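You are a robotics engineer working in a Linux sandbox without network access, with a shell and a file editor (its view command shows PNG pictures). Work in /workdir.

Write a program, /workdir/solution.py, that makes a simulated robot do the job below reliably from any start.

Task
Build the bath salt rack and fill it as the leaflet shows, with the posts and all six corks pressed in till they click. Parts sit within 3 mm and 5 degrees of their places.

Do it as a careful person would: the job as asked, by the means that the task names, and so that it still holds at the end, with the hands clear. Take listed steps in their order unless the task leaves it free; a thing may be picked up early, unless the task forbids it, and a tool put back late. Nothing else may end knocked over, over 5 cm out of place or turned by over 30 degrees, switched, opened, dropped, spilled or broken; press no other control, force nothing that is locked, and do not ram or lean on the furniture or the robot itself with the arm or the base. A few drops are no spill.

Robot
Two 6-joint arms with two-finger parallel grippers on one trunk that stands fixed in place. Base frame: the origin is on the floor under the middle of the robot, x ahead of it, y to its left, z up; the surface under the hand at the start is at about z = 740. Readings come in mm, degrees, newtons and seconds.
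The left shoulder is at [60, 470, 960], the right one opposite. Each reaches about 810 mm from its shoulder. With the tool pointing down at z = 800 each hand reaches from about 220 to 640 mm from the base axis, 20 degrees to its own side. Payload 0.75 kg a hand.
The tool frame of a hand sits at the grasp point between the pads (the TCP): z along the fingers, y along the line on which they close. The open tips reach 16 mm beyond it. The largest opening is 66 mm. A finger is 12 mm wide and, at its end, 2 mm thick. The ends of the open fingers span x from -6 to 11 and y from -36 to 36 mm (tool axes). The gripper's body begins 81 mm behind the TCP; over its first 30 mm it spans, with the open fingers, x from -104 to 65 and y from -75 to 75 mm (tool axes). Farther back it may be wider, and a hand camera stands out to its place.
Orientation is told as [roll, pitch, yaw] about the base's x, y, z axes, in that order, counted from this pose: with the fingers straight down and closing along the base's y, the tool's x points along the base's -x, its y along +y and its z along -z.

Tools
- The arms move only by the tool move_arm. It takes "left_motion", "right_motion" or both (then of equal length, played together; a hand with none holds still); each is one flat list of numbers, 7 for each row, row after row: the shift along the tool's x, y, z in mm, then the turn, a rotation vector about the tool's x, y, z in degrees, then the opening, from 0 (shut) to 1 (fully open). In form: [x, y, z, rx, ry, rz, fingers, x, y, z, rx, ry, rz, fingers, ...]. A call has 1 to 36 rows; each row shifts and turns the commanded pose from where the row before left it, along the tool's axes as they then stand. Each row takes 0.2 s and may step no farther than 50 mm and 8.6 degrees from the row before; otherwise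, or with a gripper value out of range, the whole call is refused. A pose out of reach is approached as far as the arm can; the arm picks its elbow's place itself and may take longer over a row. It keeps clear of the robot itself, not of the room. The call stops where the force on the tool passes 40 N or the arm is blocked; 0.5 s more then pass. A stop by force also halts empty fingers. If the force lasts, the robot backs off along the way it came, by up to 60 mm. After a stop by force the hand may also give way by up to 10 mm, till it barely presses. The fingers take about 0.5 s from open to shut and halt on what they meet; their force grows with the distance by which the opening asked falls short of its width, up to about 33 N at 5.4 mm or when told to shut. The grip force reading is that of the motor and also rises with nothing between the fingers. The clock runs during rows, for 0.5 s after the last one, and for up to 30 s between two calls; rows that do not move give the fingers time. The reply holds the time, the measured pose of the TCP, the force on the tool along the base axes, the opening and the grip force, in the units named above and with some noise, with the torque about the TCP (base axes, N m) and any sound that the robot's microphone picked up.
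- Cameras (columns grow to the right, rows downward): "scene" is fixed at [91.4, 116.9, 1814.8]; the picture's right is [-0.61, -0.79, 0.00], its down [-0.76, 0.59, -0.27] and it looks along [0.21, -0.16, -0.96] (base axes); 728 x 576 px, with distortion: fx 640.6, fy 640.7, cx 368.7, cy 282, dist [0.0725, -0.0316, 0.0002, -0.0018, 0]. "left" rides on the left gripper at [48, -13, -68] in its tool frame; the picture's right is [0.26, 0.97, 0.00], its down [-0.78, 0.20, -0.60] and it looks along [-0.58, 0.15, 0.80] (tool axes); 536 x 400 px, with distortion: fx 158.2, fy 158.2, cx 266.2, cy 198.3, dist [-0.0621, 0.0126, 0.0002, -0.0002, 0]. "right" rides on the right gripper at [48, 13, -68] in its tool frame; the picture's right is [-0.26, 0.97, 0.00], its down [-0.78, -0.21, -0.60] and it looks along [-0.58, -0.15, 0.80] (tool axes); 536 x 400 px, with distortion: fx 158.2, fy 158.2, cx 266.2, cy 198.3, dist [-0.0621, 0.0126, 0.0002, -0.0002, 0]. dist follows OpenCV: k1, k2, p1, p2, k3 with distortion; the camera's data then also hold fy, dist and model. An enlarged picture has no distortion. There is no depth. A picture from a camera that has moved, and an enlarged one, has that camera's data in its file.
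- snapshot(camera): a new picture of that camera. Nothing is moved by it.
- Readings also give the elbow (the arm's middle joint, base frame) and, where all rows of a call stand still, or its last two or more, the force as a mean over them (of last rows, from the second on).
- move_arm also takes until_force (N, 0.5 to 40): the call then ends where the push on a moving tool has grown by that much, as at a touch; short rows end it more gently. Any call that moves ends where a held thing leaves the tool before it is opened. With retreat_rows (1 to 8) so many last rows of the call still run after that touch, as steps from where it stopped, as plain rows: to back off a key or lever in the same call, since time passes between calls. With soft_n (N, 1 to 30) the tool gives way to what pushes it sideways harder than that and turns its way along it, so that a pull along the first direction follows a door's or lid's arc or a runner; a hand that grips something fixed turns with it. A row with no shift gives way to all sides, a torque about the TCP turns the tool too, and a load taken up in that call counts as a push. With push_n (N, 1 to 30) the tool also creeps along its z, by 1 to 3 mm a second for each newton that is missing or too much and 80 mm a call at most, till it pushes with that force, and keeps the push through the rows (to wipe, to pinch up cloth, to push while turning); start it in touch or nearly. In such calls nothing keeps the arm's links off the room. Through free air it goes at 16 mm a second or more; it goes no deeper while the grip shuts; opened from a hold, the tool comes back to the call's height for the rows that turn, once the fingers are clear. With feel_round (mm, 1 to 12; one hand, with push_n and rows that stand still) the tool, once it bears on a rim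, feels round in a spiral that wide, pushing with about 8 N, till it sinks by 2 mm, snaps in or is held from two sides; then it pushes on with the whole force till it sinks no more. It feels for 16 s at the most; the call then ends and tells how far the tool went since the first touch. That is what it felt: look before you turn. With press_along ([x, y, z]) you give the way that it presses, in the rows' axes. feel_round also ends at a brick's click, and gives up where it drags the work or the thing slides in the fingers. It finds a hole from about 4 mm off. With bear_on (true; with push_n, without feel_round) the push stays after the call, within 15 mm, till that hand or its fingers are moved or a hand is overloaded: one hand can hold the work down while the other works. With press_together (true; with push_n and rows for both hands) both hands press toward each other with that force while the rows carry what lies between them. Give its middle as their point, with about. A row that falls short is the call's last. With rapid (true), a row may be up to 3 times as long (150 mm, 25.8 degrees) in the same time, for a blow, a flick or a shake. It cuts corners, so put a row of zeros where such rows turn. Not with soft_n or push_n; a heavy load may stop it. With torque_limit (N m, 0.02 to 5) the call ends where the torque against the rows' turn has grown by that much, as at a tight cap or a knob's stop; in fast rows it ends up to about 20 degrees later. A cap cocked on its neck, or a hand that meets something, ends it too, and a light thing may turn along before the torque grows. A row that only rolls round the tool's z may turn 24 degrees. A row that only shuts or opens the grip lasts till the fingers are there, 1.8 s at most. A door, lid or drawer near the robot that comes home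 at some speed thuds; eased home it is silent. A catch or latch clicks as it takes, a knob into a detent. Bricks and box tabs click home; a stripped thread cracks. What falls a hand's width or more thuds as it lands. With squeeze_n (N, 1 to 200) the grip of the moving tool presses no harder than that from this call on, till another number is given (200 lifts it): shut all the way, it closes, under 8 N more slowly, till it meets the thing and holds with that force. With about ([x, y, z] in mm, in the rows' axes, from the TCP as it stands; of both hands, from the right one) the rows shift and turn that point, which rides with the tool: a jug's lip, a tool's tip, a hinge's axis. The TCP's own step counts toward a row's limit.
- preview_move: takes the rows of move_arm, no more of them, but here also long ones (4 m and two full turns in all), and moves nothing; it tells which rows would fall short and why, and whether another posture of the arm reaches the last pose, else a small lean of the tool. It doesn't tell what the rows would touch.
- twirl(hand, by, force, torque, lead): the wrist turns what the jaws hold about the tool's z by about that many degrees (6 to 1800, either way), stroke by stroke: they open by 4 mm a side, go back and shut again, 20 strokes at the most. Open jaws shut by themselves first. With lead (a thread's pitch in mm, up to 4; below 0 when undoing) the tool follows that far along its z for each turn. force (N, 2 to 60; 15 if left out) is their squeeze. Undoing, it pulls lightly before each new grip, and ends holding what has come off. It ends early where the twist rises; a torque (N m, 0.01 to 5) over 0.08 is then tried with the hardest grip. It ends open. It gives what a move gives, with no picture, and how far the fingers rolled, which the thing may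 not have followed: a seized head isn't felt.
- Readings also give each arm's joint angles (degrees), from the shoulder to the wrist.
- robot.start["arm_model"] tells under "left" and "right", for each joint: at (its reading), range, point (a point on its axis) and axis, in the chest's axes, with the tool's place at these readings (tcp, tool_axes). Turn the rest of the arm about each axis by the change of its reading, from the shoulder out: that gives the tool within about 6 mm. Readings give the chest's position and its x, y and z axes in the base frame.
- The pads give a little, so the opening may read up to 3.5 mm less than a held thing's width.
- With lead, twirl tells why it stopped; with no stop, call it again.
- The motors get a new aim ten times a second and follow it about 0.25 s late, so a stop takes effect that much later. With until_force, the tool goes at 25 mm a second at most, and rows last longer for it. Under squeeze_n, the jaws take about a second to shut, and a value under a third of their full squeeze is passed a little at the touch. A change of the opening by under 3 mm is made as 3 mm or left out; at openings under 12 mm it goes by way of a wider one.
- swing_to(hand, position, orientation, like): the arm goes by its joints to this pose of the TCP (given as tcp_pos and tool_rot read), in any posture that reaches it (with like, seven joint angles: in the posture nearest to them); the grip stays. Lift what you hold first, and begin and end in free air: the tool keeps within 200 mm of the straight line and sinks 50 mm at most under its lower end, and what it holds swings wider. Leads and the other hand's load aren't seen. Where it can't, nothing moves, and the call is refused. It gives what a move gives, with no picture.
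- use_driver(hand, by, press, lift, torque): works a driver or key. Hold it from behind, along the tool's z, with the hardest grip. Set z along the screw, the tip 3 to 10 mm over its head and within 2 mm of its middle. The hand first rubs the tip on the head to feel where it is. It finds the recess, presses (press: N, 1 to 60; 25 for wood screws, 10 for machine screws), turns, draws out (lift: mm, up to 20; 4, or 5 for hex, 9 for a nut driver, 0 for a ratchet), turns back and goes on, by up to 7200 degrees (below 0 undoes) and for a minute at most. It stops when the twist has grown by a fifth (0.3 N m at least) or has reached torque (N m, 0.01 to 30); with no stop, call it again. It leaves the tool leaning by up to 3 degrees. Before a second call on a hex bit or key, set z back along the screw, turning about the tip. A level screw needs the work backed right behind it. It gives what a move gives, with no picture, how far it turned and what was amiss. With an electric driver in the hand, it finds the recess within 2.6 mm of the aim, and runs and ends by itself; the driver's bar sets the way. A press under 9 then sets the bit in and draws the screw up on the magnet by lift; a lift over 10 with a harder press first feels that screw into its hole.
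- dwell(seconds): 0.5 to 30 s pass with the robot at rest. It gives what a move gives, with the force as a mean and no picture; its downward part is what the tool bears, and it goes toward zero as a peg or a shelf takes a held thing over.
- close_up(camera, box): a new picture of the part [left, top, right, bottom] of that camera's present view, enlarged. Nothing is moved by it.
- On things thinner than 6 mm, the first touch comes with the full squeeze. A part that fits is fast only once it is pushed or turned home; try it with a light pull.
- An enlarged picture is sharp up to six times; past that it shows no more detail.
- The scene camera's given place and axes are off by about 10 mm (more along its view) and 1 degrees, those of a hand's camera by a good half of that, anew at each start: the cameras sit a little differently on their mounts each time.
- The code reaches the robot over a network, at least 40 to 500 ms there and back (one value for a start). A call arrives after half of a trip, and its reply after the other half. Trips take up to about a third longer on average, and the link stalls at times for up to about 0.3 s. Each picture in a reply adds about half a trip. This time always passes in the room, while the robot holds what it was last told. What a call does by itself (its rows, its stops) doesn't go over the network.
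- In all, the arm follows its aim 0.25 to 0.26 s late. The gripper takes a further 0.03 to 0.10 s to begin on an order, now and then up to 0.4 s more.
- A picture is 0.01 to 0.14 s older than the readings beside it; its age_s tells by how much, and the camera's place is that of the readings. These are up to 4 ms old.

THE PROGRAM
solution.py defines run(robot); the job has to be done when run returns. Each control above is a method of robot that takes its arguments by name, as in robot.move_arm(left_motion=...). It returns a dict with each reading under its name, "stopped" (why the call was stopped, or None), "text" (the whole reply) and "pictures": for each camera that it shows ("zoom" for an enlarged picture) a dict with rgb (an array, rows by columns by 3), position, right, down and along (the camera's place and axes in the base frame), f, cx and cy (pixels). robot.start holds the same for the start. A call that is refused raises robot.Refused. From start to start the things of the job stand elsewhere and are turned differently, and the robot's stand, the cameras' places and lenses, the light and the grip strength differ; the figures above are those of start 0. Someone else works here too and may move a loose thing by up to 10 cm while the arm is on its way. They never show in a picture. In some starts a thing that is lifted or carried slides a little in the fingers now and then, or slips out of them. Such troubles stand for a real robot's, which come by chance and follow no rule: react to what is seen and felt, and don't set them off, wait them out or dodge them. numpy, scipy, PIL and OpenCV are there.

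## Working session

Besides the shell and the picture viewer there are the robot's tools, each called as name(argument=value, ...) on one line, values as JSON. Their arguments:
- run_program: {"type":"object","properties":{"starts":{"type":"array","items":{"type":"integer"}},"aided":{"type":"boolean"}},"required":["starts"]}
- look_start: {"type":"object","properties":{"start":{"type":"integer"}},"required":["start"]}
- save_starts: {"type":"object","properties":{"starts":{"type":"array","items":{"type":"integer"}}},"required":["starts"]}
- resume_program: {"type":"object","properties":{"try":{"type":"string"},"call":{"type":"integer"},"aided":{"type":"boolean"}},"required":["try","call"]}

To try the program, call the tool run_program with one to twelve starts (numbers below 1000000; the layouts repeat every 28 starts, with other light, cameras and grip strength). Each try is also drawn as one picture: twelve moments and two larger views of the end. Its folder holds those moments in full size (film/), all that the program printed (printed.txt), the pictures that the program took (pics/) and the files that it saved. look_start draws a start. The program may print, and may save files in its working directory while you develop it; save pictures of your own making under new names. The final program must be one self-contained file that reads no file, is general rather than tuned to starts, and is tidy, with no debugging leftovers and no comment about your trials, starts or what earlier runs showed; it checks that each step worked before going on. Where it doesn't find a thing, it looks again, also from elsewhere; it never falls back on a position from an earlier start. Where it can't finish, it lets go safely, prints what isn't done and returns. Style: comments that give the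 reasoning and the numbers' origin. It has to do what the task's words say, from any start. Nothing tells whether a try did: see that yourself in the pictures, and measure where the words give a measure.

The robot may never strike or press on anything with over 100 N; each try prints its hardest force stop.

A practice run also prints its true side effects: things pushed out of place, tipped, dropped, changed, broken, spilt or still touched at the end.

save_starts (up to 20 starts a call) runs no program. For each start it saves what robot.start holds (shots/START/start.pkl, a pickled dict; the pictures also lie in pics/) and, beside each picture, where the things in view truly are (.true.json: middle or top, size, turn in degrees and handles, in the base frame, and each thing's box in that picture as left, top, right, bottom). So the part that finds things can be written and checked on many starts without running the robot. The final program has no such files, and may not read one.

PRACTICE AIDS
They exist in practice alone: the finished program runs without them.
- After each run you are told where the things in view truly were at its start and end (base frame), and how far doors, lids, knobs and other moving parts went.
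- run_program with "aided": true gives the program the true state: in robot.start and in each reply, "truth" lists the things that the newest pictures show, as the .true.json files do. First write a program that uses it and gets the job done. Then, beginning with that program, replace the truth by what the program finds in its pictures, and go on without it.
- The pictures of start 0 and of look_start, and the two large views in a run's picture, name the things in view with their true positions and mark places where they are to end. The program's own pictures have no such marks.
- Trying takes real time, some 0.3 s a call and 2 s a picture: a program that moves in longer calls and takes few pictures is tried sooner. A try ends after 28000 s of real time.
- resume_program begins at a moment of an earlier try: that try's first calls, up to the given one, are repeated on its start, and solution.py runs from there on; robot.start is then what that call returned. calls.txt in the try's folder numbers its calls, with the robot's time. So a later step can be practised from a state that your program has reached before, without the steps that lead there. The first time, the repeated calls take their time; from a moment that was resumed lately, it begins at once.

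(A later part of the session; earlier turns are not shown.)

```bash
cd /workdir && cat src/70_handling.py
```

```text
# ----------------------------------------------------------------------------------------------
# Taking things and putting them in.
# ----------------------------------------------------------------------------------------------
PAD = np.array([PAD_X, 0, 8.0])                 # the point between the pads that a thing's axis goes through
ROOM = 6.0                                      # between each open finger and the thing
LIFT = {'post': 35, 'tube': 50, 'cork': 35, 'rail': 35}         # takes it well clear of its holder
# Where to try for a hole, in mm away from the shoulder and to the left of that.
PECKS = [[(0, 0), (1.5, 0), (-1.5, 0), (0, 1.3), (0, -1.3)],
         [(0, 0), (-2.8, 0), (2.8, 0), (-1.5, 1.8), (-1.5, -1.8), (1.5, -2.2), (1.5, 2.2)]]


def spun(kind, step=15):
    """The turns about its own axis that leave a thing as it is."""
    return [pose(R=turn(angle * Z)) for angle in range(0, 360, 180 if kind == 'rail' else step)]


def grips_for(kind, any_way=False):
    """Ways to hold a thing, the best first: cost, width, and the tool's pose in the thing's frame.

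    A lean of 20 degrees from its axis shows the thing best.  More is needed to reach far or to take
    what lies on its side, and a negative lean has the camera on top.
    """
    grips = []
    for lean in range(-170, 181, 10) if any_way else range(-75, 80, 5):
        cost = 0 if any_way else abs(lean - 20) / 20 if lean >= 0 else 1.5 - lean / 25
        if kind == 'cork':
            # The pads cover the head; drawn back by 3.5 mm they still hold, and keep off what it lies on.
            T = tool_pose((17.5 + 4.5 * np.cos(np.radians(lean))) * Z, 0, lean) @ pose(-PAD)
            grips += [(cost + back / 7, 2 * CORK_R, T @ pose(-back * Z)) for back in (0, 3.5)[:1 + (abs(lean) > 35)]]
        else:
            # Where there is room a tube is held low, so that it may slide a good way without falling.
            width, heights, spin = {'post': (2 * POST_R, [46], 0), 'tube': (2 * TUBE_R, [90, 96, 101], 0),
                                    'rail': (RAIL_SIZE[0], [9], 90)}[kind]
            grips += [(cost + 0.7 * i, width, tool_pose(height * Z, spin, lean) @ pose(-PAD)) for i, height in enumerate(heights)]
    if any_way and kind == 'cork':              # end to end, for one that lies along a wall
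        grips += [(1.5, CORK_LENGTH, tool_pose(12 * Z, 0, 90) @ pose(R=turn(roll * Z)) @ pose(-PAD - 2 * Z))
                  for roll in (90, -90)]
    return sorted(grips, key=lambda grip: grip[0])


class Worker:
    def __init__(self, world):
        self.world = world
        self.attempt, self.failures = None, []      # tool poses: the one being tried, and those that went wrong

    # ---- choosing a grip

    def note_failure(self):
        """Makes the next try at the same spot come from another side, if there is one."""
        if self.attempt is not None:
            self.failures.append(self.attempt)
        self.attempt = None

    def easiest(self, hand, poses, width, rise, thing):
        """Of some tool poses, the one that is easiest to come straight down to, and its cost."""
        poses = [T for T in poses if T[2, 2] < -0.2]
        costs = [hand.awkwardness(T) + max(0, angle_between(T[:3, 2], -Z) - 35) / 40
                 + sum(1.5 for old in self.failures if norm(difference(T, old)) < 22) for T in poses]
        best = np.inf, None
        for i in np.argsort(costs):
            if costs[i] >= best[0]:
                break
            cost, gap = max(costs[i], hand.awkwardness(shifted(poses[i], rise * Z))), 40.0
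            # Brushing what lies right under the tips does no harm, so the lowest test is 3 mm up.
            for up in np.r_[3, 10, np.arange(20, rise + 1, 15)]:
                if gap >= 1.5 and cost < best[0]:
                    gap = min(gap, self.world.clearance(hand, shifted(poses[i], up * Z), width, [thing]) - 0.1 * min(up - 3, 40))
            cost += max(0, 8 - gap) ** 2 / 7
            if gap >= 1.5 and cost < best[0]:
                best = cost, poses[i]
        return best

    def plan(self, hand, thing, seats, any_way=False):
        """The easiest way to move a thing to one of the seats: cost, width, the tool's pose to take it, seat."""
        best, turns = (np.inf, None, None, None), spun(thing.kind)
        for cost, width, grip in grips_for(thing.kind, any_way):
            if cost >= best[0]:
                break
            more, start = self.easiest(hand, [thing.T @ R @ grip for R in turns], width + 2 * ROOM, LIFT[thing.kind] + 15, thing)
            for seat in seats:
                if cost + more + seat.cost < best[0]:
                    last, _ = self.easiest(hand, [seat.T @ R @ grip for R in turns], width + 8, seat.hover, thing)
                    best = min(best, (cost + more + seat.cost + last, width, start, seat), key=lambda way: way[0])
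        trace('plan', thing.name, hand.side, float(best[0]), *([angle_between(-best[2][:3, 2], thing.axis), angle_between(-best[2][:3, 2], Z), heading(best[2][:3, 2]), hand.angles(best[2])] if best[2] is not None else []))
        return best

    # ---- taking

    def check_place(self, hand, thing):
        """Looks whether a thing is where it is thought to be, and measures it there."""
        pictures = self.world.look(hand, thing.on, around(thing, 40))
        tipped = thing.kind == 'cork' and thing.axis[2] < 0.998
        spread = [1.5, 1.5, 0.7, 3, 3, 4] if tipped else [1.5, 1.5, 0.3, 0.5, 0.5, 1.0]
        if not self.world.refine(pictures, thing, spread, axes=np.eye(3)):
            raise Lost(thing)

    def take(self, hand, thing, width, T):
        """Grips a thing with the tool at T, or where the thing turns out to need it, and lifts it."""
        grip, lift = inverse(T) @ thing.T, LIFT[thing.kind]
        pad = apply(inverse(grip), PAD)

        def aim():
            # A round thing's fit may spin it about its axis, which the hand must not follow.
            R = thing.T[:3, :3] @ grip[:3, :3].T if thing.kind == 'rail' else turn_between(T[:3, :3] @ grip[:3, 2], thing.axis) @ T[:3, :3]
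            return pose(thing.T[:3, 3] - R @ grip[:3, 3], R)

        hand.opening, self.attempt = width + 2 * ROOM, T
        self.world.travel(hand, shifted(T, (lift + 10) * Z))
        self.check_place(hand, thing)
        hand.settle(shifted(aim(), 18 * Z), PAD, 2.5)
        hand.settle(aim(), PAD)
        self.check_place(hand, thing)
        trace('  off by', apply(inverse(hand.T) @ aim(), PAD) - PAD)
        if norm(apply(aim(), PAD) - apply(hand.T, PAD)) > 2.5:
            hand.settle(aim(), PAD)
        hand.open_to(0)
        trace('  width', hand.width)
        if not width - 4 < hand.width < width + 1.5:
            hand.open_to(width + 2 * ROOM)
            raise Lost(thing)
        hand.held, hand.grip, hand.span = thing, inverse(hand.T) @ thing.T, width
        hand.origin = Seat(thing.on, inverse(thing.on.T) @ thing.T, {'post': [POST_LOW], 'tube': [26]}.get(thing.kind, []))
        # The pads square the thing up and draw it into their middle.
        axis = hand.grip[:3, 2]
        square = Y * np.sign(axis[1]) if abs(grip[1, 2]) > 0.7 else axis * (1, 0, 1)
        hand.grip = turned_about(turn_between(axis, square), PAD) @ hand.grip
        hand.grip[1, 3] -= apply(hand.grip, pad)[1]
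        self.world.unsettle(thing.on, 0.5, 0.2)
        thing.on = None
        hand.update()
        hand.rise(lift, 30)

    # ---- putting in

    def watch(self, hand, seat, wide=False, touched=False):
        """Measures the seat, and the load in the fingers, which may have slid there, or swung if it was touched."""
        world, thing = self.world, hand.held
        pictures = world.look(hand, seat.base, np.r_[around(thing, 12), apply(seat.T, lattice([(-20, 20)] * 3, 40))], wide)
        record('watch', self, pictures, hand, seat, wide, touched)
        # It can slide along its axis, and swing about the line between the pads.
        along = thing.axis if abs(hand.grip[1, 2]) < 0.7 else hand.T[:3, 2]
        axes, pivot = np.c_[np.cross(hand.T[:3, 1], along), hand.T[:3, 1], along], apply(hand.T, PAD)
        spread = [1.0, 0.4, 1.5, 0.8, {'cork': 5.0, 'post': 2.0}.get(thing.kind, 1.0) * (1 + touched), 0.5]
        slides = (0, -3.5, 3.5, -7, 7, -10.5, -14, -17.5)
        for swings, least in (((0,), 0.62), ((0, 6, -6, 12, -12, 20, -20), 0.4)):
            starts = [np.array([0, 0, slide, 0, swing, 0]) for swing in swings for slide in slides][1:]
            if world.refine(pictures, thing, spread, pivot, axes, starts, least):
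                break
        else:
            raise Trouble(f'the {thing.name} is not seen in the fingers')
        hand.grip = inverse(hand.T) @ thing.T
        if seat.tube:
            world.refine(pictures[-1:], seat.tube, [0.3, 0.3, 0.2, 0.7, 0.7, 0.01], seat.tube.at(0, 0, 20))
        trace('  at', self.offset(hand, seat), thing.axis * 57.3, 'grip', apply(inverse(hand.grip), PAD))

    @staticmethod
    def offset(hand, seat):
        return (hand.held.T - seat.T)[:3, 3]

    @staticmethod
    def over(hand, seat, like, up, aside=(0, 0, 0)):
        """The tool pose nearest to like that holds the load square, that far above its seat."""
        home = seat.T
        R = turn_between(like[:3, :3] @ hand.grip[:3, 2], home[:3, 2]) @ like[:3, :3]
        if hand.held.kind == 'rail':
            R = turn(wrap(heading(home[:, 0]) - heading(R @ hand.grip[:3, 0]), 180) * Z) @ R
        return pose(home[:3, 3] + up * Z + aside - R @ hand.grip[:3, 3], R)

    def approach(self, hand, seat):
        """Brings the load to just above its seat's first mouth.  Returns the tool's pose for the seat."""
        thing, tip = hand.held, hand.grip[:3, 3]
        poses = [seat.T @ R @ inverse(hand.grip) for R in spun(thing.kind, 5)]
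        like = self.easiest(hand, poses, hand.span + 6, seat.hover, thing)[1]
        if like is None:
            raise Stuck(f'the {thing.name} is held so that it does not reach its place')
        self.attempt = like
        if thing.kind == 'rail':
            # Right under the hand the rail would hide the foot.
            beside = [self.over(hand, seat, like, seat.hover + 5, x * seat.T[:3, 0]) for x in (-65, -45, 45, 65)]
            self.world.travel(hand, max(beside, key=lambda T: self.world.in_view(hand, T, seat.base) * (
                hand.awkwardness(T) < np.inf and self.world.clearance(hand, T, hand.span, load=True) > 10)))
            self.watch(hand, seat, wide=True)
            hand.glide(self.over(hand, seat, like, seat.hover - 5))
        else:
            self.world.travel(hand, self.over(hand, seat, like, seat.hover))
            self.watch(hand, seat, wide=True)
            hand.settle(self.over(hand, seat, like, seat.hover - 11), tip, 3.0)
            self.watch(hand, seat)
        return like

    def enter(self, hand, seat, like, mouth, pivot=None):
        """Pecks with the load's end round the hole, whose mouth is that far above the seat, till it drops in.

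        The arm can't be aimed better than to a millimetre or two, and the holes leave less than one.
        Rubbing would not search sideways, as the waist is too soft to overcome the friction.  A flat
        end is leaned by 8 degrees, so that its low edge dips in and leads the rest.  A tube that is
        already through the rail swings about it, at the pivot's height.
        """
        kind = hand.held.kind
        out = unit((seat.T[:3, 3] - hand.link.shoulder) * (1, 1, 0))
        side, lean = np.cross(Z, out), 8 * (kind in ('post', 'cork'))

        def at(up, aside, twist=0.0):
            T = self.over(hand, seat, like, mouth + up, aside if pivot is None else 0 * X)
            if pivot is None:
                return turned_about(turn(twist * Z - lean * side), apply(T, hand.grip[:3, 3])) @ T
            return turned_about(turn_between(-Z, aside - (pivot - mouth) * Z), apply(seat.T, pivot * Z)) @ T

        for round_, pecks in enumerate(PECKS):
            if round_:
                # The pecks may have moved the work or the load, so both are measured again.
                self.world.unsettle(seat.base, 1.0, 0.4)
                hand.glide(self.over(hand, seat, like, max(mouth, offset[2]) + 7), 25, free=False)
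                self.watch(hand, seat, touched=True)
            drift = 0.1 * lean * out
            hand.settle(at(4, drift), hand.grip[:3, 3])
            for i, (a, b) in enumerate(pecks):
                aside, twist = a * out + b * side, (kind == 'rail') * 0.6 * (0, 0, 1, -1)[i % 4]
                hand.peck([at(up, aside + drift, twist) for up in (2, 0, -1.5, -2, -2)], hand.grip[:3, 3])
                offset = self.offset(hand, seat)
                trace('  enter', 5 * round_ + i, offset @ out, offset @ side, offset[2] - mouth, hand.force[2])
                if offset[2] < mouth - 2.5:
                    return True
                if offset[2] > mouth + 3:       # it is not held where it is thought to be
                    break
                drift += 0.4 * np.clip(aside + 0.1 * lean * out - offset, -3, 3) * (1, 1, 0)
        return False

    def sink(self, hand, seat, like, to):
        """Lets the load down till it is that far above its seat."""
        hand.glide(self.over(hand, seat, like, to), 20, free=False)
        trace('  sunk', self.offset(hand, seat), hand.force)

    def press(self, hand, T, point, most):
        """Bears down with a point of the tool, harder and harder, till a click or till it has sunk that far."""
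        spot, lean = apply(T, point), np.zeros(3)
        for force in range(4, 35, 3):
            sunk = apply(hand.T, point) - spot
            if 'snap' in hand.heard or -sunk[2] > most:
                break
            lean -= 0.6 * sunk * (1, 1, 0) * (force > 4)
            hand.bear(shifted(T, sunk[2] * Z + lean), point, force)
            trace('  press', force, apply(hand.T, point) - spot, hand.force, hand.width)
        hand.relax()

    def put(self, hand, seat, press=False):
        """Puts the load in or on a seat, presses it till it clicks if asked, and lets go."""
        thing, hand.heard = hand.held, ''
        like = self.approach(hand, seat)
        try:
            for i, mouth in enumerate(seat.mouths):
                if i:
                    self.sink(hand, seat, like, mouth + 5)
                if not self.enter(hand, seat, like, mouth, seat.mouths[0] - 5 if i else None):
                    raise Trouble(f'the {thing.name} does not find its hole')
        except Trouble:
            self.world.unsettle(seat.base, 2.0, 1.0)
            hand.rise(seat.hover - self.offset(hand, seat)[2], 30)
            raise
        self.sink(hand, seat, like, min(2, self.offset(hand, seat)[2]) if press else 0)
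        if press:
            self.press(hand, self.over(hand, seat, like, 0), hand.grip[:3, 3], 5)
        elif self.offset(hand, seat)[2] > 0.5:
            hand.bear(self.over(hand, seat, like, 0), hand.grip[:3, 3], 2)
            hand.relax()
        hand.held, thing.T, thing.on, seat.part = None, seat.T, seat.base, thing
        seat.clicked = 'snap' in hand.heard
        self.world.unsettle(seat.base, 1.5, 0.6)
        hand.open_to(hand.span + 8)
        hand.rise(45)

    # ---- making sure

    def stands_proud(self, hand, seat):
        """Measures a part in its seat from where the hand is, and returns by how much it is too high."""
        thing = seat.part
        thing.T, thing.on = seat.T, None
        try:
            pictures = self.world.look(hand, seat.base, around(thing, 30), wide=thing.kind == 'rail')
        finally:
            thing.T, thing.on = seat.T, seat.base
        spread = [0.4, 0.4, 2.5, 2.5, 1.0, 0.2] if thing.kind == 'rail' else [0.6, 0.6, 2.5, 1.0, 1.0, 0.01]
        if not self.world.refine(pictures, thing, spread, thing.at(0, 0, 0), starts=[np.r_[up * Z, 0 * Z] for up in (4, 8)]):
            raise Lost(thing)
        ends = [(0, y * (thing.kind == 'rail'), 0) for y in POST_Y]
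        proud = float(np.max(apply(thing.T, ends)[:, 2] - apply(seat.T, ends)[:, 2]))
        trace('PROUD', thing.name, proud, seat.clicked, thing.axis * 57.3)
        return proud

    def press_top(self, hand, seat):
        """Presses a part home with the fingertips: on a cork's top, a post's shoulder or the rail's high end."""
        thing, hand.heard = seat.part, ''
        spots = {'cork': [(0, 0, CORK_LENGTH)], 'post': [(0, 0, POST_HIGH)], 'rail': [(0, y, RAIL_SIZE[2]) for y in (108, -108)]}
        spot = max(apply(thing.T, spots[thing.kind]), key=lambda point: point[2])
        tip, width = np.array([TIP_X[1], 0, TIP_Z]), (2 * PEG_R + 2 * ROOM) * (thing.kind == 'post')
        poses = [tool_pose(spot, azimuth, tilt) @ pose(-tip) for tilt in range(5, 65, 5) for azimuth in range(-90, 91, 15)]
        T = self.easiest(hand, poses, width, 30, thing)[1]
        if T is None:
            raise Trouble(f'the {thing.name} is out of reach')
        hand.opening = width
        self.world.travel(hand, shifted(T, 30 * Z))
        hand.settle(shifted(T, 4 * Z), tip)
        hand.open_to(0)
        hand.glide(shifted(T, -Z), 15, free=False)
        self.press(hand, T, tip, 2 + (thing.T - seat.T)[2, 3] + 10 * (thing.kind == 'rail'))
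        seat.clicked |= 'snap' in hand.heard
        self.world.unsettle(seat.base, 1.5, 0.6)
        if width:
            hand.open_to(width)
        hand.rise(45)
        hand.open_to(40)

    # ---- sliding the foot

    def slide(self, goal, make_way):
        """Pinches the wall between two recesses of the foot and draws it over the table to the goal."""
        world, foot, options = self.world, self.world.the('foot'), []
        for hand in world.hands:
            for y in np.convolve(TUBE_Y, (0.5, 0.5), 'valid'):
                for spin in (0, 180):
                    for lean in range(0, 45, 5):
                        # The tips' lower corners go 5.5 mm down into the recesses, which are 8 deep.
                        tips = (0, y, FOOT_SIZE[2] - 5.5 + 4.9 * np.sin(np.radians(lean)))
                        grip = tool_pose(tips, spin, lean) @ pose((-PAD_X, 0, -TIP_Z))
                        cost = max(hand.awkwardness(shifted(T @ grip, up * Z)) for T in (foot.T, goal) for up in (0, 40))
                        options.append((cost + abs(y) / 72 + abs(lean - 10) / 15, hand, grip))
        for cost, hand, grip in sorted(options, key=lambda option: option[0]):
            if cost == np.inf:
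                raise Trouble('the foot is out of reach')
            if min(world.clearance(hand, foot.T @ grip, 28, [foot]), world.clearance(hand, goal @ grip, 28, world.family(foot))) > 5:
                break
        make_way(hand)
        hand.opening, tips = 27, (PAD_X, 0, TIP_Z)
        world.travel(hand, shifted(foot.T @ grip, 45 * Z))
        for up in (12, 0):
            if not world.locate(hand, [hand.picture()], foot):
                raise Lost(foot)
            hand.settle(shifted(foot.T @ grip, up * Z), tips, 1.5)
        hand.open_to(0)
        trace('slide', hand.side, cost, hand.width)
        if 7 < hand.width < 14:
            grip, aim = inverse(foot.T) @ hand.T, goal
            hand.glide(aim @ grip, free=False)
            # The soft arm lags behind its aim by the foot's drag, so the aim is moved on by what is missing.
            for _ in range(4):
                miss = difference(goal, hand.T @ inverse(grip)) * (1, 1, 0, 0, 0, 1)
                trace('  miss', miss)
                if norm(miss[:2]) < 3 and abs(miss[5]) < 1.5:
                    break
                aim = nudged(aim, 0.6 * miss)
                hand.tremble(hand.angles(aim @ grip))
            now = hand.T @ inverse(grip)
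            world.put(foot, flat_pose(now[0, 3], now[1, 3], heading(now[:, 0])))
            hand.relax()
        hand.open_to(24)
        hand.rise(60)
        world.unsettle(foot, 3, 2)
        if not world.locate(hand, [hand.picture()], foot):
            raise Lost(foot)
```

```bash
cd /workdir && cat src/80_job.py; cat ed.py; cat dev/debug.py | head -120
```

```text
# ----------------------------------------------------------------------------------------------
# The job, step by step as on the leaflet.
# ----------------------------------------------------------------------------------------------
# Heights above the foot's underside at which the parts' lower ends rest.
POST_SEAT, RAIL_SEAT, TUBE_SEAT = 8.8, 75.0, 12.3
FOOT_OUTLINE = lattice([(-FOOT_SIZE[0] / 2, FOOT_SIZE[0] / 2), (-FOOT_SIZE[1] / 2, FOOT_SIZE[1] / 2), (5, 5)], 8)


class Job:
    def __init__(self, robot):
        self.world = World(robot)
        self.scout, self.worker = Scout(self.world), Worker(self.world)
        self.seats = {}                         # by the name of what belongs there

    # ---- when something goes wrong

    def persist(self, step, *arguments):
        """Runs a step until it works, six times at the most, sorting out what went wrong in between."""
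        trouble = None
        for _ in range(6):
            try:
                if trouble:
                    self.recover(trouble)
                return step(*arguments)
            except Trouble as error:
                trouble = error
                self.worker.note_failure()
                trace('TROUBLE', error)
                checkpoint(self, 'trouble')
        raise trouble

    def recover(self, trouble):
        world, lost = self.world, [trouble.thing] if isinstance(trouble, Lost) else []
        for hand in world.hands:
            if hand.held:
                hand.open_to(0)
                if abs(hand.width - hand.span) > 6:
                    lost.append(hand.held)
                    hand.held.T, hand.held.on, hand.held = hand.origin.T, hand.origin.base, None
                    trace('DROPPED', lost[-1].name)
            if world.clearance(hand, hand.T, hand.width) < 15 and not hand.held:
                hand.open_to(min(hand.width + 6, FULL_OPENING))
                hand.rise(50)
            if hand.held and isinstance(trouble, Stuck):
                self.put_away(hand)
        for thing in lost:
            self.find_again(thing)

    def find_again(self, thing):
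        if thing.kind in ON_TABLE:
            self.scout.find_big(thing.kind)
            return
        for seat in self.seats.values():
            if seat.part is thing:
                seat.part, seat.clicked = None, False
        if thing.kind == 'cork':
            thing.on = self.world.the('cork board')
            self.scout.find_corks()
        else:
            self.scout.find_big(thing.on.kind)

    def put_away(self, hand):
        """Puts a load back where it came from."""
        thing = hand.held
        self.worker.put(hand, hand.origin)
        thing.sure = thing.kind != 'cork'

    # ---- corks that lie badly

    def lay_aside(self, cork):
        """Moves a cork to a free spot: upright if one grip can do that, else lying so that the next one can."""
        world, hand, board = self.world, self.world.right, self.world.the('cork board')
        spot = self.scout.free_spot()
        out = heading(apply(board.T, spot) - hand.link.shoulder) - heading(board.T[:, 0])
        seats = [Seat(board, pose(spot))]
        for swing in (0, 45, -45, 90, -90):     # of the plug's way from straight out
            R = turn((out + swing) * Z) @ turn(-90 * Y)
            seats.append(Seat(board, pose(spot + CORK_R * Z - 17.5 * R[:, 2], R), cost=3 + abs(swing) / 90))
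        if cork.axis[2] < 0.95 and norm((cork.middle - apply(board.T, spot))[:2]) > 90:
            # Where there is no room to turn it, it is carried as it lies.
            R = board.T[:3, :3].T @ cork.T[:3, :3]
            seats.append(Seat(board, pose(spot - 17.5 * R[:, 2] * (1, 1, 0) - apply(pose(R=R), cork.shape.fixed[:, 0])[:, 2].min() * Z, R), cost=6))
        _, width, T, seat = self.worker.plan(hand, cork, seats, any_way=True)
        if seat is None:
            return False
        self.worker.take(hand, cork, width, T)
        hand.origin = seat
        self.put_away(hand)
        cork.sure = seat is seats[0]
        return True

    # ---- step 1: the foot

    def strain(self, T):
        """With the foot at T, the longest way that an arm has to reach: the right one to posts, the left to tubes."""
        return max(norm((apply(T, (0, y, 0)) - hand.link.shoulder)[:2])
                   for hand, ys in ((self.world.right, POST_Y), (self.world.left, TUBE_Y)) for y in ys)

    def way_gaps(self, goal, things):
        """For each thing, its least gap to the foot at each of nine points on its straight way to the goal."""
        start = self.world.the('foot').T
        way = [apply(nudged(start, share * difference(goal, start)), FOOT_OUTLINE) for share in np.linspace(0, 1, 9)]
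        return np.array([[thing.shape.distance(apply(inverse(thing.T), points + up * Z)).min() for points in way]
                         for thing in things for up in [8 * (thing.kind == 'cork')]]).reshape(-1, 9)

    def place_for_foot(self):
        """Where both arms reach all of the rack best: square to the table's edge and 15 mm or more from it.

        It stays where it is unless that saves 20 mm of reach, which is ample up to 640 mm.
        """
        world, foot = self.world, self.world.the('foot')
        boards = [world.the('cork board'), world.the('tube board')]
        edge = boards[0].T @ world.edge
        middle = np.mean(apply(inverse(edge), [board.middle for board in boards])[:, 1])
        yaw = heading(foot.T[:, 0]) - heading(edge[:, 0])

        def cost(goal):
            gaps = self.way_gaps(goal, boards)
            scrapes = np.maximum(0, np.minimum(gaps[:, 0] - 1, 6) - gaps.min(axis=1)).sum()
            skew = abs(wrap(heading(goal[:, 0]) - heading(edge[:, 0]), 180))
            return max(640, self.strain(goal)) + 0.6 * skew + 3 * max(0, 16 - gaps[:, -1].min()) + 15 * scrapes

        goals = [edge @ pose((FOOT_SIZE[0] / 2 + x, middle + y, 0), turn((yaw - wrap(yaw, 180)) * Z))
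                 for x in (15, 35, 55) for y in sorted(range(-40, 41, 4), key=abs)]
        goal = min(goals, key=cost)
        return goal if cost(goal) < cost(foot.T) - 20 else foot.T

    def set_foot(self):
        """Clears the corks out of the rack's way and draws the foot to where it is best built on."""
        world, foot, passed_over = self.world, self.world.the('foot'), []
        for _ in range(10):
            goal, corks = self.place_for_foot(), [cork for cork in self.scout.loose_corks() if cork not in passed_over]
            gaps = self.way_gaps(goal, corks)
            # Next to the finished rack there would be no room to lean the hand over a lying cork.
            crowding = [cork for cork, gap in zip(corks, gaps) if gap.min() < 8 or gap[-1] < (18 if cork.axis[2] > 0.95 else 90)]
            trace('FOOT', foot.T[:2, 3], heading(foot.T[:, 0]), goal[:2, 3], self.strain(foot.T), self.strain(goal), gaps.min(axis=1), gaps[:, -1], len(crowding))
            if crowding:
                if not crowding[0].sure:
                    self.scout.examine(crowding[0])
                elif not self.lay_aside(crowding[0]):
                    passed_over.append(crowding[0])
            elif goal is foot.T:
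                return
            else:
                self.worker.slide(goal, self.scout.make_way)
                if passed_over:
                    passed_over = []
                    self.scout.find_corks()

    # ---- steps 2 to 6

    def plan_rack(self):
        foot = self.world.the('foot')
        for y, name in zip(POST_Y, ('left post', 'right post')):
            self.seats[name] = Seat(foot, pose((0, y, POST_SEAT)), [POST_LOW])
        self.seats['rail'] = Seat(foot, pose((0, 0, RAIL_SEAT)), [POST_LENGTH - POST_HIGH])
        for y, colour in zip(TUBE_Y, HUES):
            tube = next(thing for thing in self.world.things if thing.name == colour + ' tube')
            self.seats[tube.name] = Seat(foot, pose((0, y, TUBE_SEAT)), [RAIL_SEAT + RAIL_SIZE[2] - TUBE_SEAT, FOOT_SIZE[2] - TUBE_SEAT])
            self.seats['cork of the ' + tube.name] = Seat(foot, None, [PLUG_LENGTH], tube)

    def fetch(self, hand, name):
        """Takes the part for a seat; of several alike, the easiest."""
        world, seat = self.world, self.seats[name]
        if seat.tube:
            return self.fetch_cork(hand, seat)
        parts = [thing for thing in world.things if thing.name in (name, name.split()[-1]) and thing.on is not seat.base]
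        for part in sorted(parts, key=lambda thing: thing.T[0, 3]):
            _, width, T, found = self.worker.plan(hand, part, [seat])
            if found:
                self.scout.make_way(hand)
                return self.worker.take(hand, part, width, T)
        raise Trouble(f'there is no way to take the {name}')

    def fetch_cork(self, hand, seat):
        """Lying corks go first, since the far tubes need the hand to lean as much as they do."""
        if not self.scout.loose_corks():
            self.scout.find_corks()
        for turned in range(3):
            corks = sorted(self.scout.loose_corks(), key=lambda cork: (cork.axis[2] > 0.9, -cork.T[1, 3]))
            for cork in corks:
                if not cork.sure:
                    self.scout.examine(cork)
                cost, width, T, _ = self.worker.plan(hand, cork, [seat])
                if cost < 7 + 2 * turned:
                    self.scout.make_way(hand)
                    return self.worker.take(hand, cork, width, T)
            if not any(self.lay_aside(cork) for cork in corks):
                break
        raise Trouble('there is no cork to be had')

    def install(self, name):
        """Brings one part into its seat from whatever state it is in, and sees that it is home."""
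        seat = self.seats[name]
        hand = self.world.left if name.endswith('tube') and not seat.tube else self.world.right
        clicks = bool(seat.tube) or name.endswith('post')
        if seat.part is None:
            if not hand.held:
                self.fetch(hand, name)
            self.scout.make_way(hand)
            self.worker.put(hand, seat, clicks)
        else:
            self.scout.face(hand, seat.part.middle, 200, -30 * hand.sign, 35)
        for _ in range(3):
            proud = self.worker.stands_proud(hand, seat)
            if seat.clicked or proud < (0.8 if clicks else 2.5):
                seat.part.T, seat.done = seat.T, True
                return
            if seat.part.kind == 'tube':
                break
            self.worker.press_top(hand, seat)
        raise Trouble(f'the {name} is not home')

    def build(self):
        world, scout = self.world, self.scout
        self.persist(scout.prepare)
        self.persist(lambda: scout.name_tubes(scout.find_big('tube board')))
        self.persist(scout.find_big, 'cork board')
        self.persist(scout.find_big, 'foot')
        self.persist(scout.compare_arms)
        self.persist(scout.find_edge)
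        self.persist(scout.find_corks)
        self.plan_rack()
        checkpoint(self, 'surveyed')
        self.assemble()

    def assemble(self):
        world, scout = self.world, self.scout
        if not any(seat.part for seat in self.seats.values()) and not world.right.held:
            self.persist(self.set_foot)
        tubes = [colour + ' tube' for colour in HUES]
        corks = ['cork of the ' + tube for tube in tubes]
        # Within a step the far end comes first, so that the hand never works across what is in.
        for names, hand in ((['left post', 'right post'], world.right), (['rail'], world.right),
                            (tubes[:3], world.left), (tubes[3:], world.left), (corks, world.right)):
            if names is corks and not any(self.seats[name].part for name in corks) and not hand.held:
                self.persist(scout.find_corks)  # taking the rail may have set one rolling
            for name in sorted(names, key=lambda name: hand.sign * self.seats[name].T[1, 3]):
                if not self.seats[name].done:
                    checkpoint(self, name)
                    self.persist(self.install, name)
                    trace('DONE', name)

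    def finish(self):
        for hand in self.world.hands:
            try:
                if hand.held:
                    self.put_away(hand)
                self.scout.park(hand)
            except Trouble as trouble:
                print(f'While clearing the hands: {trouble}.')
        missing = [name for name, seat in self.seats.items() if not seat.done]
        print('Not done: ' + (', '.join(missing) or 'the whole rack') if missing or not self.seats else 'The rack is built and filled.')


def run(robot):
    job = Job(robot)
    try:
        job.build()
    except Trouble as trouble:
        print(f'Stopped: {trouble}.')
    job.finish()
def sub(p,old,new,n=1):
    p='/workdir/src/'+p+'.py' if '/' not in p else p
    s=open(p).read();assert s.count(old)>=1,(p,old[:60]);assert n!=1 or s.count(old)==1,(p,'many',old[:60])
    open(p,'w').write(s.replace(old,new))
def between(p,a,b,new):
    p='/workdir/src/'+p+'.py';s=open(p).read();i=s.index(a);j=s.index(b,i+1) if b else len(s)
    open(p,'w').write(s[:i]+new+s[j:])
import os,pickle
np.set_printoptions(suppress=True,linewidth=220,precision=1)
LOG=open('log.txt','w'); NSHOW=[0]; CALLS=[0]
def trace(*a): print(f'[{CALLS[0]}]',*[round(x,2) if isinstance(x,float) else x for x in a],file=LOG,flush=True)
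def show(pic,things,others,tag):
    s=1.5;im=cv2.resize(pic.rgb[...,::-1].astype(np.uint8),None,fx=s,fy=s,interpolation=cv2.INTER_CUBIC)
    e=Edges(pic,things,others) if things else None
    if e and e.count:
        o,st=e.nearest(1.5)
        for p,a,b in zip(e.pixels,o,st):
            cv2.circle(im,tuple(int(v) for v in ((p+.5)*s-.5)*4),4,(0,255,0) if b>.25 and abs(a)<1 else (255,80,0),-1,cv2.LINE_AA,2)
    os.makedirs('v',exist_ok=True);NSHOW[0]+=1
    cv2.imwrite(f'v/{CALLS[0]:04d}_{NSHOW[0]%100:02d}_{tag.replace(" ","")}.jpg',im,[cv2.IMWRITE_JPEG_QUALITY,85])
class Spy:
    def __init__(s,r): s.r=r;s.start=r.start;s.Refused=r.Refused;s.truth=r.start.get('truth')
    def __getattr__(s,n):
        def f(**k):
            CALLS[0]+=1;x=getattr(s.r,n)(**k)
            if 'truth' in x: s.truth=x['truth']
            t=[l for l in x['text'].splitlines() if not l.startswith(('left','right','chest','time','stops so','taken')) and 'times; it has' not in l]
            if t: trace('      ROBOT:',' | '.join(t))
            return x
        return f
import sys,types
def _reg():
    m=sys.modules.setdefault(Hand.__module__,types.ModuleType(Hand.__module__))
    for k,v in list(globals().items()):
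        if isinstance(v,type) and not hasattr(m,k): setattr(m,k,v)
class _P(pickle.Pickler):
    def persistent_id(s,o):
        if isinstance(o,Spy): return 'robot'
        if isinstance(o,type) and globals().get(o.__name__) is o: return o.__name__
def checkpoint(W,tag=''):
    os.makedirs('cp',exist_ok=True);trace('CHECKPOINT',tag)
    with open(f'cp/{CALLS[0]}.pkl','wb') as f: _P(f).dump(W)
def _pic_get(p): return dict(jpg=cv2.imencode('.jpg',p.rgb.astype(np.uint8),[cv2.IMWRITE_JPEG_QUALITY,97,cv2.IMWRITE_JPEG_SAMPLING_FACTOR,cv2.IMWRITE_JPEG_SAMPLING_FACTOR_444])[1],blind=cv2.imencode('.png',(p.blind*255).astype(np.uint8))[1],T=p.T,focal=p.focal,centre=p.centre,dist=p.dist)
def _pic_set(p,d):
    if 'jpg' not in d: p.__dict__.update(d);p.whole=p.dist.any();return
    T=d['T'];p.__init__(dict(rgb=cv2.imdecode(d['jpg'],1),f=d['focal'][0],fy=d['focal'][1],cx=d['centre'][0],cy=d['centre'][1],dist=d['dist'],right=T[:3,0],down=T[:3,1],along=T[:3,2],position=T[:3,3]))
    p.blind=cv2.imdecode(d['blind'],0).astype(np.float32)/255
Picture.__getstate__=_pic_get;Picture.__setstate__=_pic_set
Clues.__getstate__=lambda c:dict(picture=c.picture,wood=c.wood)
def record(tag,*objs):
    os.makedirs('rec',exist_ok=True)
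    with open(f'rec/{CALLS[0]:04d}_{tag}.pkl','wb') as f: _P(f).dump(objs)
def unrecord(f):
    class U(pickle.Unpickler):
        def persistent_load(s,i): return None if i=='robot' else globals()[i]
    return U(open(f,'rb')).load()
def restore(robot,run,n):
    class U(pickle.Unpickler):
        def persistent_load(s,i): return robot if i=='robot' else globals()[i]
    CALLS[0]=n
    return U(open(f'/workdir/runs/{run}/cp/{n}.pkl','rb')).load()
```

```bash
cd /workdir && cat dev/t17.py dev/t13.py dev/t16.py dev/ld.py; cat src/20_shapes.py | sed -n 1,202p
```

```text
exec(open('/workdir/dev/ld.py').read())
for run,n in (('025_start65',74),('025_start71',80)):
    job=cp(run,n);W=job.world;w=job.worker
    seat=max([job.seats['left post'],job.seats['right post']],key=lambda s:s.T[1,3])
    print(run,seat.T[:3,3],W.the('tube board').T[:3,3],W.right.errors[:12])
    post=W.all('post')[0];turns=spun('post')
    for hand in W.hands:
      for cost,width,grip in grips_for('post'):
        lean=angle_between(-grip[:3,2],Z)
        if grip[0,2]<-0.01: continue
        a,_=w.easiest(hand,[post.T@R@grip for R in turns],width+12,50,post)
        P=[seat.T@R@grip for R in turns]
        b,_=w.easiest(hand,P,width+8,seat.hover,post)
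        best=max(P,key=hand.spare_reach)
        print(hand.side,round(lean),round(a,1),round(b,1),'spare',round(hand.spare_reach(best),1),round(hand.spare_reach(shifted(best,seat.hover*Z)),1),'q5',round(hand.angles(best)[4]),'gap',round(W.clearance(hand,shifted(best,3*Z),width+8,[post]),1))
# foot goal for all layouts, from the truth
import pickle,time,sys,json
exec(open('/workdir/solution.py').read().replace("LOG=open('log.txt','w')","LOG=sys.stdout"))
class Rb: pass
for s in range(28):
    r=Rb();r.start=pickle.load(open(f'/workdir/shots/{s}/start.pkl','rb'));J=Job(r);W=J.world
    tr={}
    import glob
    for f in glob.glob(f'/workdir/shots/{s}/pics/*.true.json'):
        d=json.load(open(f));d=d if isinstance(d,list) else d.get('things',d)
        for t in d: tr[(t['name'],tuple(t['centre']))]=t
    try: from_truth(W,list(tr.values()))
    except Exception as e: print(s,'no',e);continue
    foot=W.the('foot');cb=W.the('cork board');tb=W.the('tube board')
    if foot is None: print(s,'no foot');continue
    for b in (cb,tb):
        y=wrap(heading(b.T[:,0]),90 if b is tb else 180);b.T=flat_pose(*b.T[:2,3],y)
    W.edge=pose((-140,0,0))
    goal=J.place_for_foot();g=J.way_gaps(goal,[cb,tb])
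    print(s,len(W.all('tube')),'cb',cb.T[:2,3],round(heading(cb.T[:,0])),'tb',tb.T[:2,3],round(heading(tb.T[:,0])),'foot',foot.T[:2,3],round(wrap(heading(foot.T[:,0]),180)),'->',goal[:2,3],round(J.strain(foot.T)),round(J.strain(goal)),g[:,0],g[:,-1])
exec(open('/workdir/dev/ld.py').read())
ims=[]
for f in sys.argv[1:]:
    scout,views,near=unrecord(f)
    W=scout.world
    views=[Clues(v.picture,W.things,v.wood) for v in views]
    merit,cork=identify_cork(views,W.things,near)
    print(f,merit,cork and cork.middle,near)
    for v in views:
        show(v.picture,[cork] if cork else [],W.things,'t');im=cv2.imread(sorted(glob.glob('v/*'),key=os.path.getmtime)[-1])
        c=(v.picture.project(near)*1.5).astype(int);s=np.s_[max(0,c[1]-130):c[1]+130,max(0,c[0]-170):c[0]+170]
        h=cv2.resize(np.dstack([v.plug*0+0.5,(v.plug+1)/2,(v.head+1)/2]),None,fx=1.5,fy=1.5)
        ims+=[im[s],(h[s]*255).astype(np.uint8)]
sys.path.insert(0,'dev');from mont import mont
mont(ims,'/tmp/m.png',4,1.0);os.system('rm -r v')
import pickle,time,sys,glob,os
exec(open('/workdir/solution.py').read().replace("LOG=open('log.txt','w')","LOG=sys.stdout"))
class Rb: pass
def cp(run,n): return restore(Rb(),run,n)
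# ----------------------------------------------------------------------------------------------
# The things.  Sizes are those of the kit, measured in enlarged pictures.  Flat things have their
# origin under their middle and their y along their length; round ones have it at their lower end.
# ----------------------------------------------------------------------------------------------
TABLE_Z = 740.0
FOOT_SIZE = (76.0, 262.0, 19.5)
RAIL_SIZE = (42.0, 262.0, 10.0)
POST_Y = (120.0, -120.0)
PITCH = 36.0
TUBE_Y = (90.0, 54.0, 18.0, -18.0, -54.0, -90.0)     # left to right, seen from the label (at -x)
# The leaflet's order of the salts, with each one's place on the colour wheel.
HUES = {'red': 0, 'orange': 30, 'yellow': 55, 'green': 115, 'blue': 205, 'purple': 275}
TUBE_HOLE_R, PEG_HOLE_R, CORK_HOLE_R = 12.75, 4.45, 9.55
POST_R, PEG_R, POST_LOW, POST_HIGH, POST_LENGTH = 8.0, 4.0, 11.0, 66.0, 84.0
TUBE_R, TUBE_LENGTH, SALT_LEVEL = 12.0, 110.0, 91.0
CORK_R, PLUG_R, PLUG_LENGTH, CORK_LENGTH = 13.0, 9.2, 11.0, 24.0
PLATE = 7.0                                     # thickness of both boards
CORK_STRIP_TOP, TUBE_STRIP_TOP, RAIL_REST = 21.0, 33.0, 19.3
CORK_HOLES = [(x, y) for x in (-70.0, -10.0) for y in (100.0, 40.0, -20.0)]
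POST_HOLES = [(-70.0, -90.0), (-10.0, -90.0)]
RAIL_ON_BOARD = (67.0, 0.0, RAIL_REST)
TUBE_HOLES = [(x, y) for x in (-45.0, 45.0) for y in (80.0, 0.0, -80.0)]
ON_TABLE = ('foot', 'cork board', 'tube board')
SPACING = 3.0                                   # between the points at which edges are looked for


class Shape:
    """A thing's solids (for hiding and collisions) and its edges (for finding it in pictures)."""

    def __init__(self):
        self.boxes, self.drums = [], []
        self.fixed = np.zeros((0, 4, 3))        # per edge point: place, tangent, both faces' normals
        self.height = 0.0

    @property
    def radius(self):
        """Of a ball round the middle that holds it."""
        flat = max([norm(np.abs(m[:2]) + h[:2]) for m, h in self.boxes] + [drum[3] for drum in self.drums])
        return np.hypot(flat, self.height / 2)

    def _edge(self, points, tangents, first, second):
        rows = np.stack(np.broadcast_arrays(points, tangents, first, second), axis=1)
        self.fixed = np.concatenate([self.fixed, rows])

    def line(self, a, b, first, second):
        a, b = np.asarray(a, float), np.asarray(b, float)
        n = max(2, int(norm(b - a) / SPACING))
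        self._edge(a + (np.arange(n)[:, None] + 0.5) / n * (b - a), unit(b - a), first, second)
        return self

    def circle(self, x, y, z, radius, cap, wall=1.0):
        """The edge between a face with normal cap * z and a wall that faces out (1) or in (-1)."""
        a = np.linspace(0, 2 * np.pi, int(max(16, 3 * radius)), endpoint=False)
        out = np.c_[np.cos(a), np.sin(a), 0 * a]
        self._edge((x, y, z) + radius * out, np.cross(Z, out), cap * Z, wall * out)
        return self

    def box(self, x, y, z, size, edges=True):
        half = np.array(size) / 2
        middle = np.array([x, y, z + half[2]])
        self.boxes.append((middle, half))
        self.height = max(self.height, z + size[2])
        for i in range(3 * edges):
            along, a, b = np.roll(np.eye(3), -i, axis=0)
            for first in (a, -a):
                for second in (b, -b):
                    corner = middle + half * (first + second)
                    self.line(corner - half * along, corner + half * along, first, second)
        return self

    def drum(self, low, high, radius, low_radius=None, caps=(-1, 1)):
        low_radius = low_radius or radius
        self.drums.append((low, high, low_radius, radius))
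        self.height = max(self.height, high)
        for cap in caps:
            self.circle(0, 0, high if cap > 0 else low, radius if cap > 0 else low_radius, cap)
        return self

    def edges(self, eye):
        """The edge points that face the eye: place, tangent, the way out, and whether an outline."""
        place, tangent, first, second = self.fixed.transpose(1, 0, 2)
        facing = [np.sum((eye - place) * n, axis=1) > 0 for n in (first, second)]
        keep = facing[0] | facing[1]
        parts = [(place[keep], tangent[keep], (first + second)[keep], (facing[0] ^ facing[1])[keep])]
        away = norm(eye[:2])
        for low, high, low_radius, radius in self.drums:
            if away > 1.05 * max(radius, low_radius):
                n = int(np.clip((high - low) / 2, 4, 24))
                s = (np.arange(n)[:, None] + 0.5) / n
                for side in (1, -1):
                    out = toward(heading(eye) + side * np.degrees(np.arccos(radius / away)))
                    a, b = low * Z + low_radius * out, high * Z + radius * out
                    parts.append((a + s * (b - a), 0 * s + unit(b - a), 0 * s + out, np.ones(n, bool)))
        return [np.concatenate(column) for column in zip(*parts)]

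    def hit(self, eye, rays, grow=0.0):
        """For each ray eye + t * ray, the t at which it first meets a solid, or infinity."""
        first = np.full(len(rays), np.inf)
        rays = np.where(np.abs(rays) < 1e-9, 1e-9, rays)
        spans = []
        for middle, half in self.boxes:
            a, b = (middle - half - grow - eye) / rays, (middle + half + grow - eye) / rays
            spans.append((np.minimum(a, b).max(axis=1), np.maximum(a, b).min(axis=1)))
        for low, high, low_radius, radius in self.drums:
            flat = np.sum(rays[:, :2] ** 2, axis=1)
            near = -(rays[:, :2] @ eye[:2]) / flat
            room = near ** 2 - (eye[:2] @ eye[:2] - ((radius + low_radius) / 2 + grow) ** 2) / flat
            half = np.where(room > 0, np.sqrt(np.abs(room)), -1.0)
            a, b = (low - grow - eye[2]) / rays[:, 2], (high + grow - eye[2]) / rays[:, 2]
            spans.append((np.maximum(near - half, np.minimum(a, b)), np.minimum(near + half, np.maximum(a, b))))
        for enter, leave in spans:
            first = np.where((enter < leave) & (enter > 0), np.minimum(first, enter), first)
        return first

    def distance(self, points):
        """How far each point lies outside the solids (negative inside)."""
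        gaps = [np.abs(points - middle) - half for middle, half in self.boxes]
        for low, high, _, radius in self.drums:
            gaps.append(np.c_[np.hypot(points[:, 0], points[:, 1]) - radius,
                              np.abs(points[:, 2] - (low + high) / 2) - (high - low) / 2])
        return np.min([np.linalg.norm(np.maximum(g, 0), axis=1) + np.minimum(g.max(axis=1), 0)
                       for g in gaps], axis=0)


def holed_bar(size):
    shape = Shape().box(0, 0, 0, size)
    for y in TUBE_Y + POST_Y:
        shape.circle(0, y, size[2], TUBE_HOLE_R if y in TUBE_Y else PEG_HOLE_R, 1, -1)
    return shape


def cork_board():
    shape = Shape().box(0, 0, 0, (200, 266, PLATE))
    for x, _ in POST_HOLES:
        shape.box(x, 5, PLATE, (36, 234, CORK_STRIP_TOP - PLATE))
    for x, y in CORK_HOLES:
        shape.circle(x, y, CORK_STRIP_TOP, CORK_HOLE_R, 1, -1)
    for y in (72, -72):
        shape.box(RAIL_ON_BOARD[0], y, PLATE, (54, 10, RAIL_REST - PLATE), edges=False)
    return shape


def tube_board():
    shape = Shape().box(0, 0, 0, (200, 262, PLATE))
    for x in (-45, 45):
        shape.box(x, 0, PLATE, (44, 220, TUBE_STRIP_TOP - PLATE))
    return shape


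SHAPES = {
    'foot': holed_bar(FOOT_SIZE),
    'rail': holed_bar(RAIL_SIZE),
    'cork board': cork_board(),
    'tube board': tube_board(),
    'post': Shape().drum(0, POST_LOW, PEG_R, caps=(-1,)).drum(POST_LOW, POST_HIGH, POST_R)
                   .drum(POST_HIGH, POST_LENGTH - 4, PEG_R, caps=()).drum(POST_LENGTH - 4, POST_LENGTH, 3.0, PEG_R, caps=()),
    'tube': Shape().drum(0, TUBE_LENGTH, TUBE_R, caps=(1,)).circle(0, 0, TUBE_LENGTH, TUBE_R - 2, 1, -1)
                   .circle(0, 0, 1.5, TUBE_R, -1),                        # its lower edge is rounded
    'cork': Shape().drum(0, PLUG_LENGTH, PLUG_R, 8.5, caps=(-1,)).drum(PLUG_LENGTH, CORK_LENGTH, CORK_R, caps=(-1,))
                   .circle(0, 0, CORK_LENGTH - 0.4, CORK_R - 0.5, 1),     # its top edge is rounded
}


def flat_pose(x, y, yaw, z=TABLE_Z):
    return pose((x, y, z), turn(yaw * Z))


class Thing:
    def __init__(self, kind, T, on=None, name=None, shape=None):
        self.kind, self.name, self.T = kind, name or kind, T
        self.on = on                            # the big thing that it sits on, if any
        self.shape = shape or SHAPES[kind]
        self.sure = True                        # whether it is known well enough how it lies

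    def at(self, x, y, z):
        return apply(self.T, (x, y, z))

    @property
    def axis(self):
        return self.T[:3, 2]

    @property
    def middle(self):
        return self.at(0, 0, self.shape.height / 2)



class Seat:
    """A place on a big thing.  mouths: how far above it a part is when its end meets each hole on its way."""

    def __init__(self, base, local, mouths=(), tube=None, cost=0.0):
        self.base, self.local, self.mouths, self.tube, self.cost = base, local, mouths, tube, cost
        self.hover = max(mouths, default=5) + 20            # the height from which it is looked at
        self.part, self.clicked, self.done = None, False, False

    @property
    def T(self):
        if self.tube:                           # a cork goes where its tube's rim is, which has some play
            return pose(self.tube.at(0, 0, TUBE_LENGTH - PLUG_LENGTH), self.base.T[:3, :3])
        return self.base.T @ self.local
```

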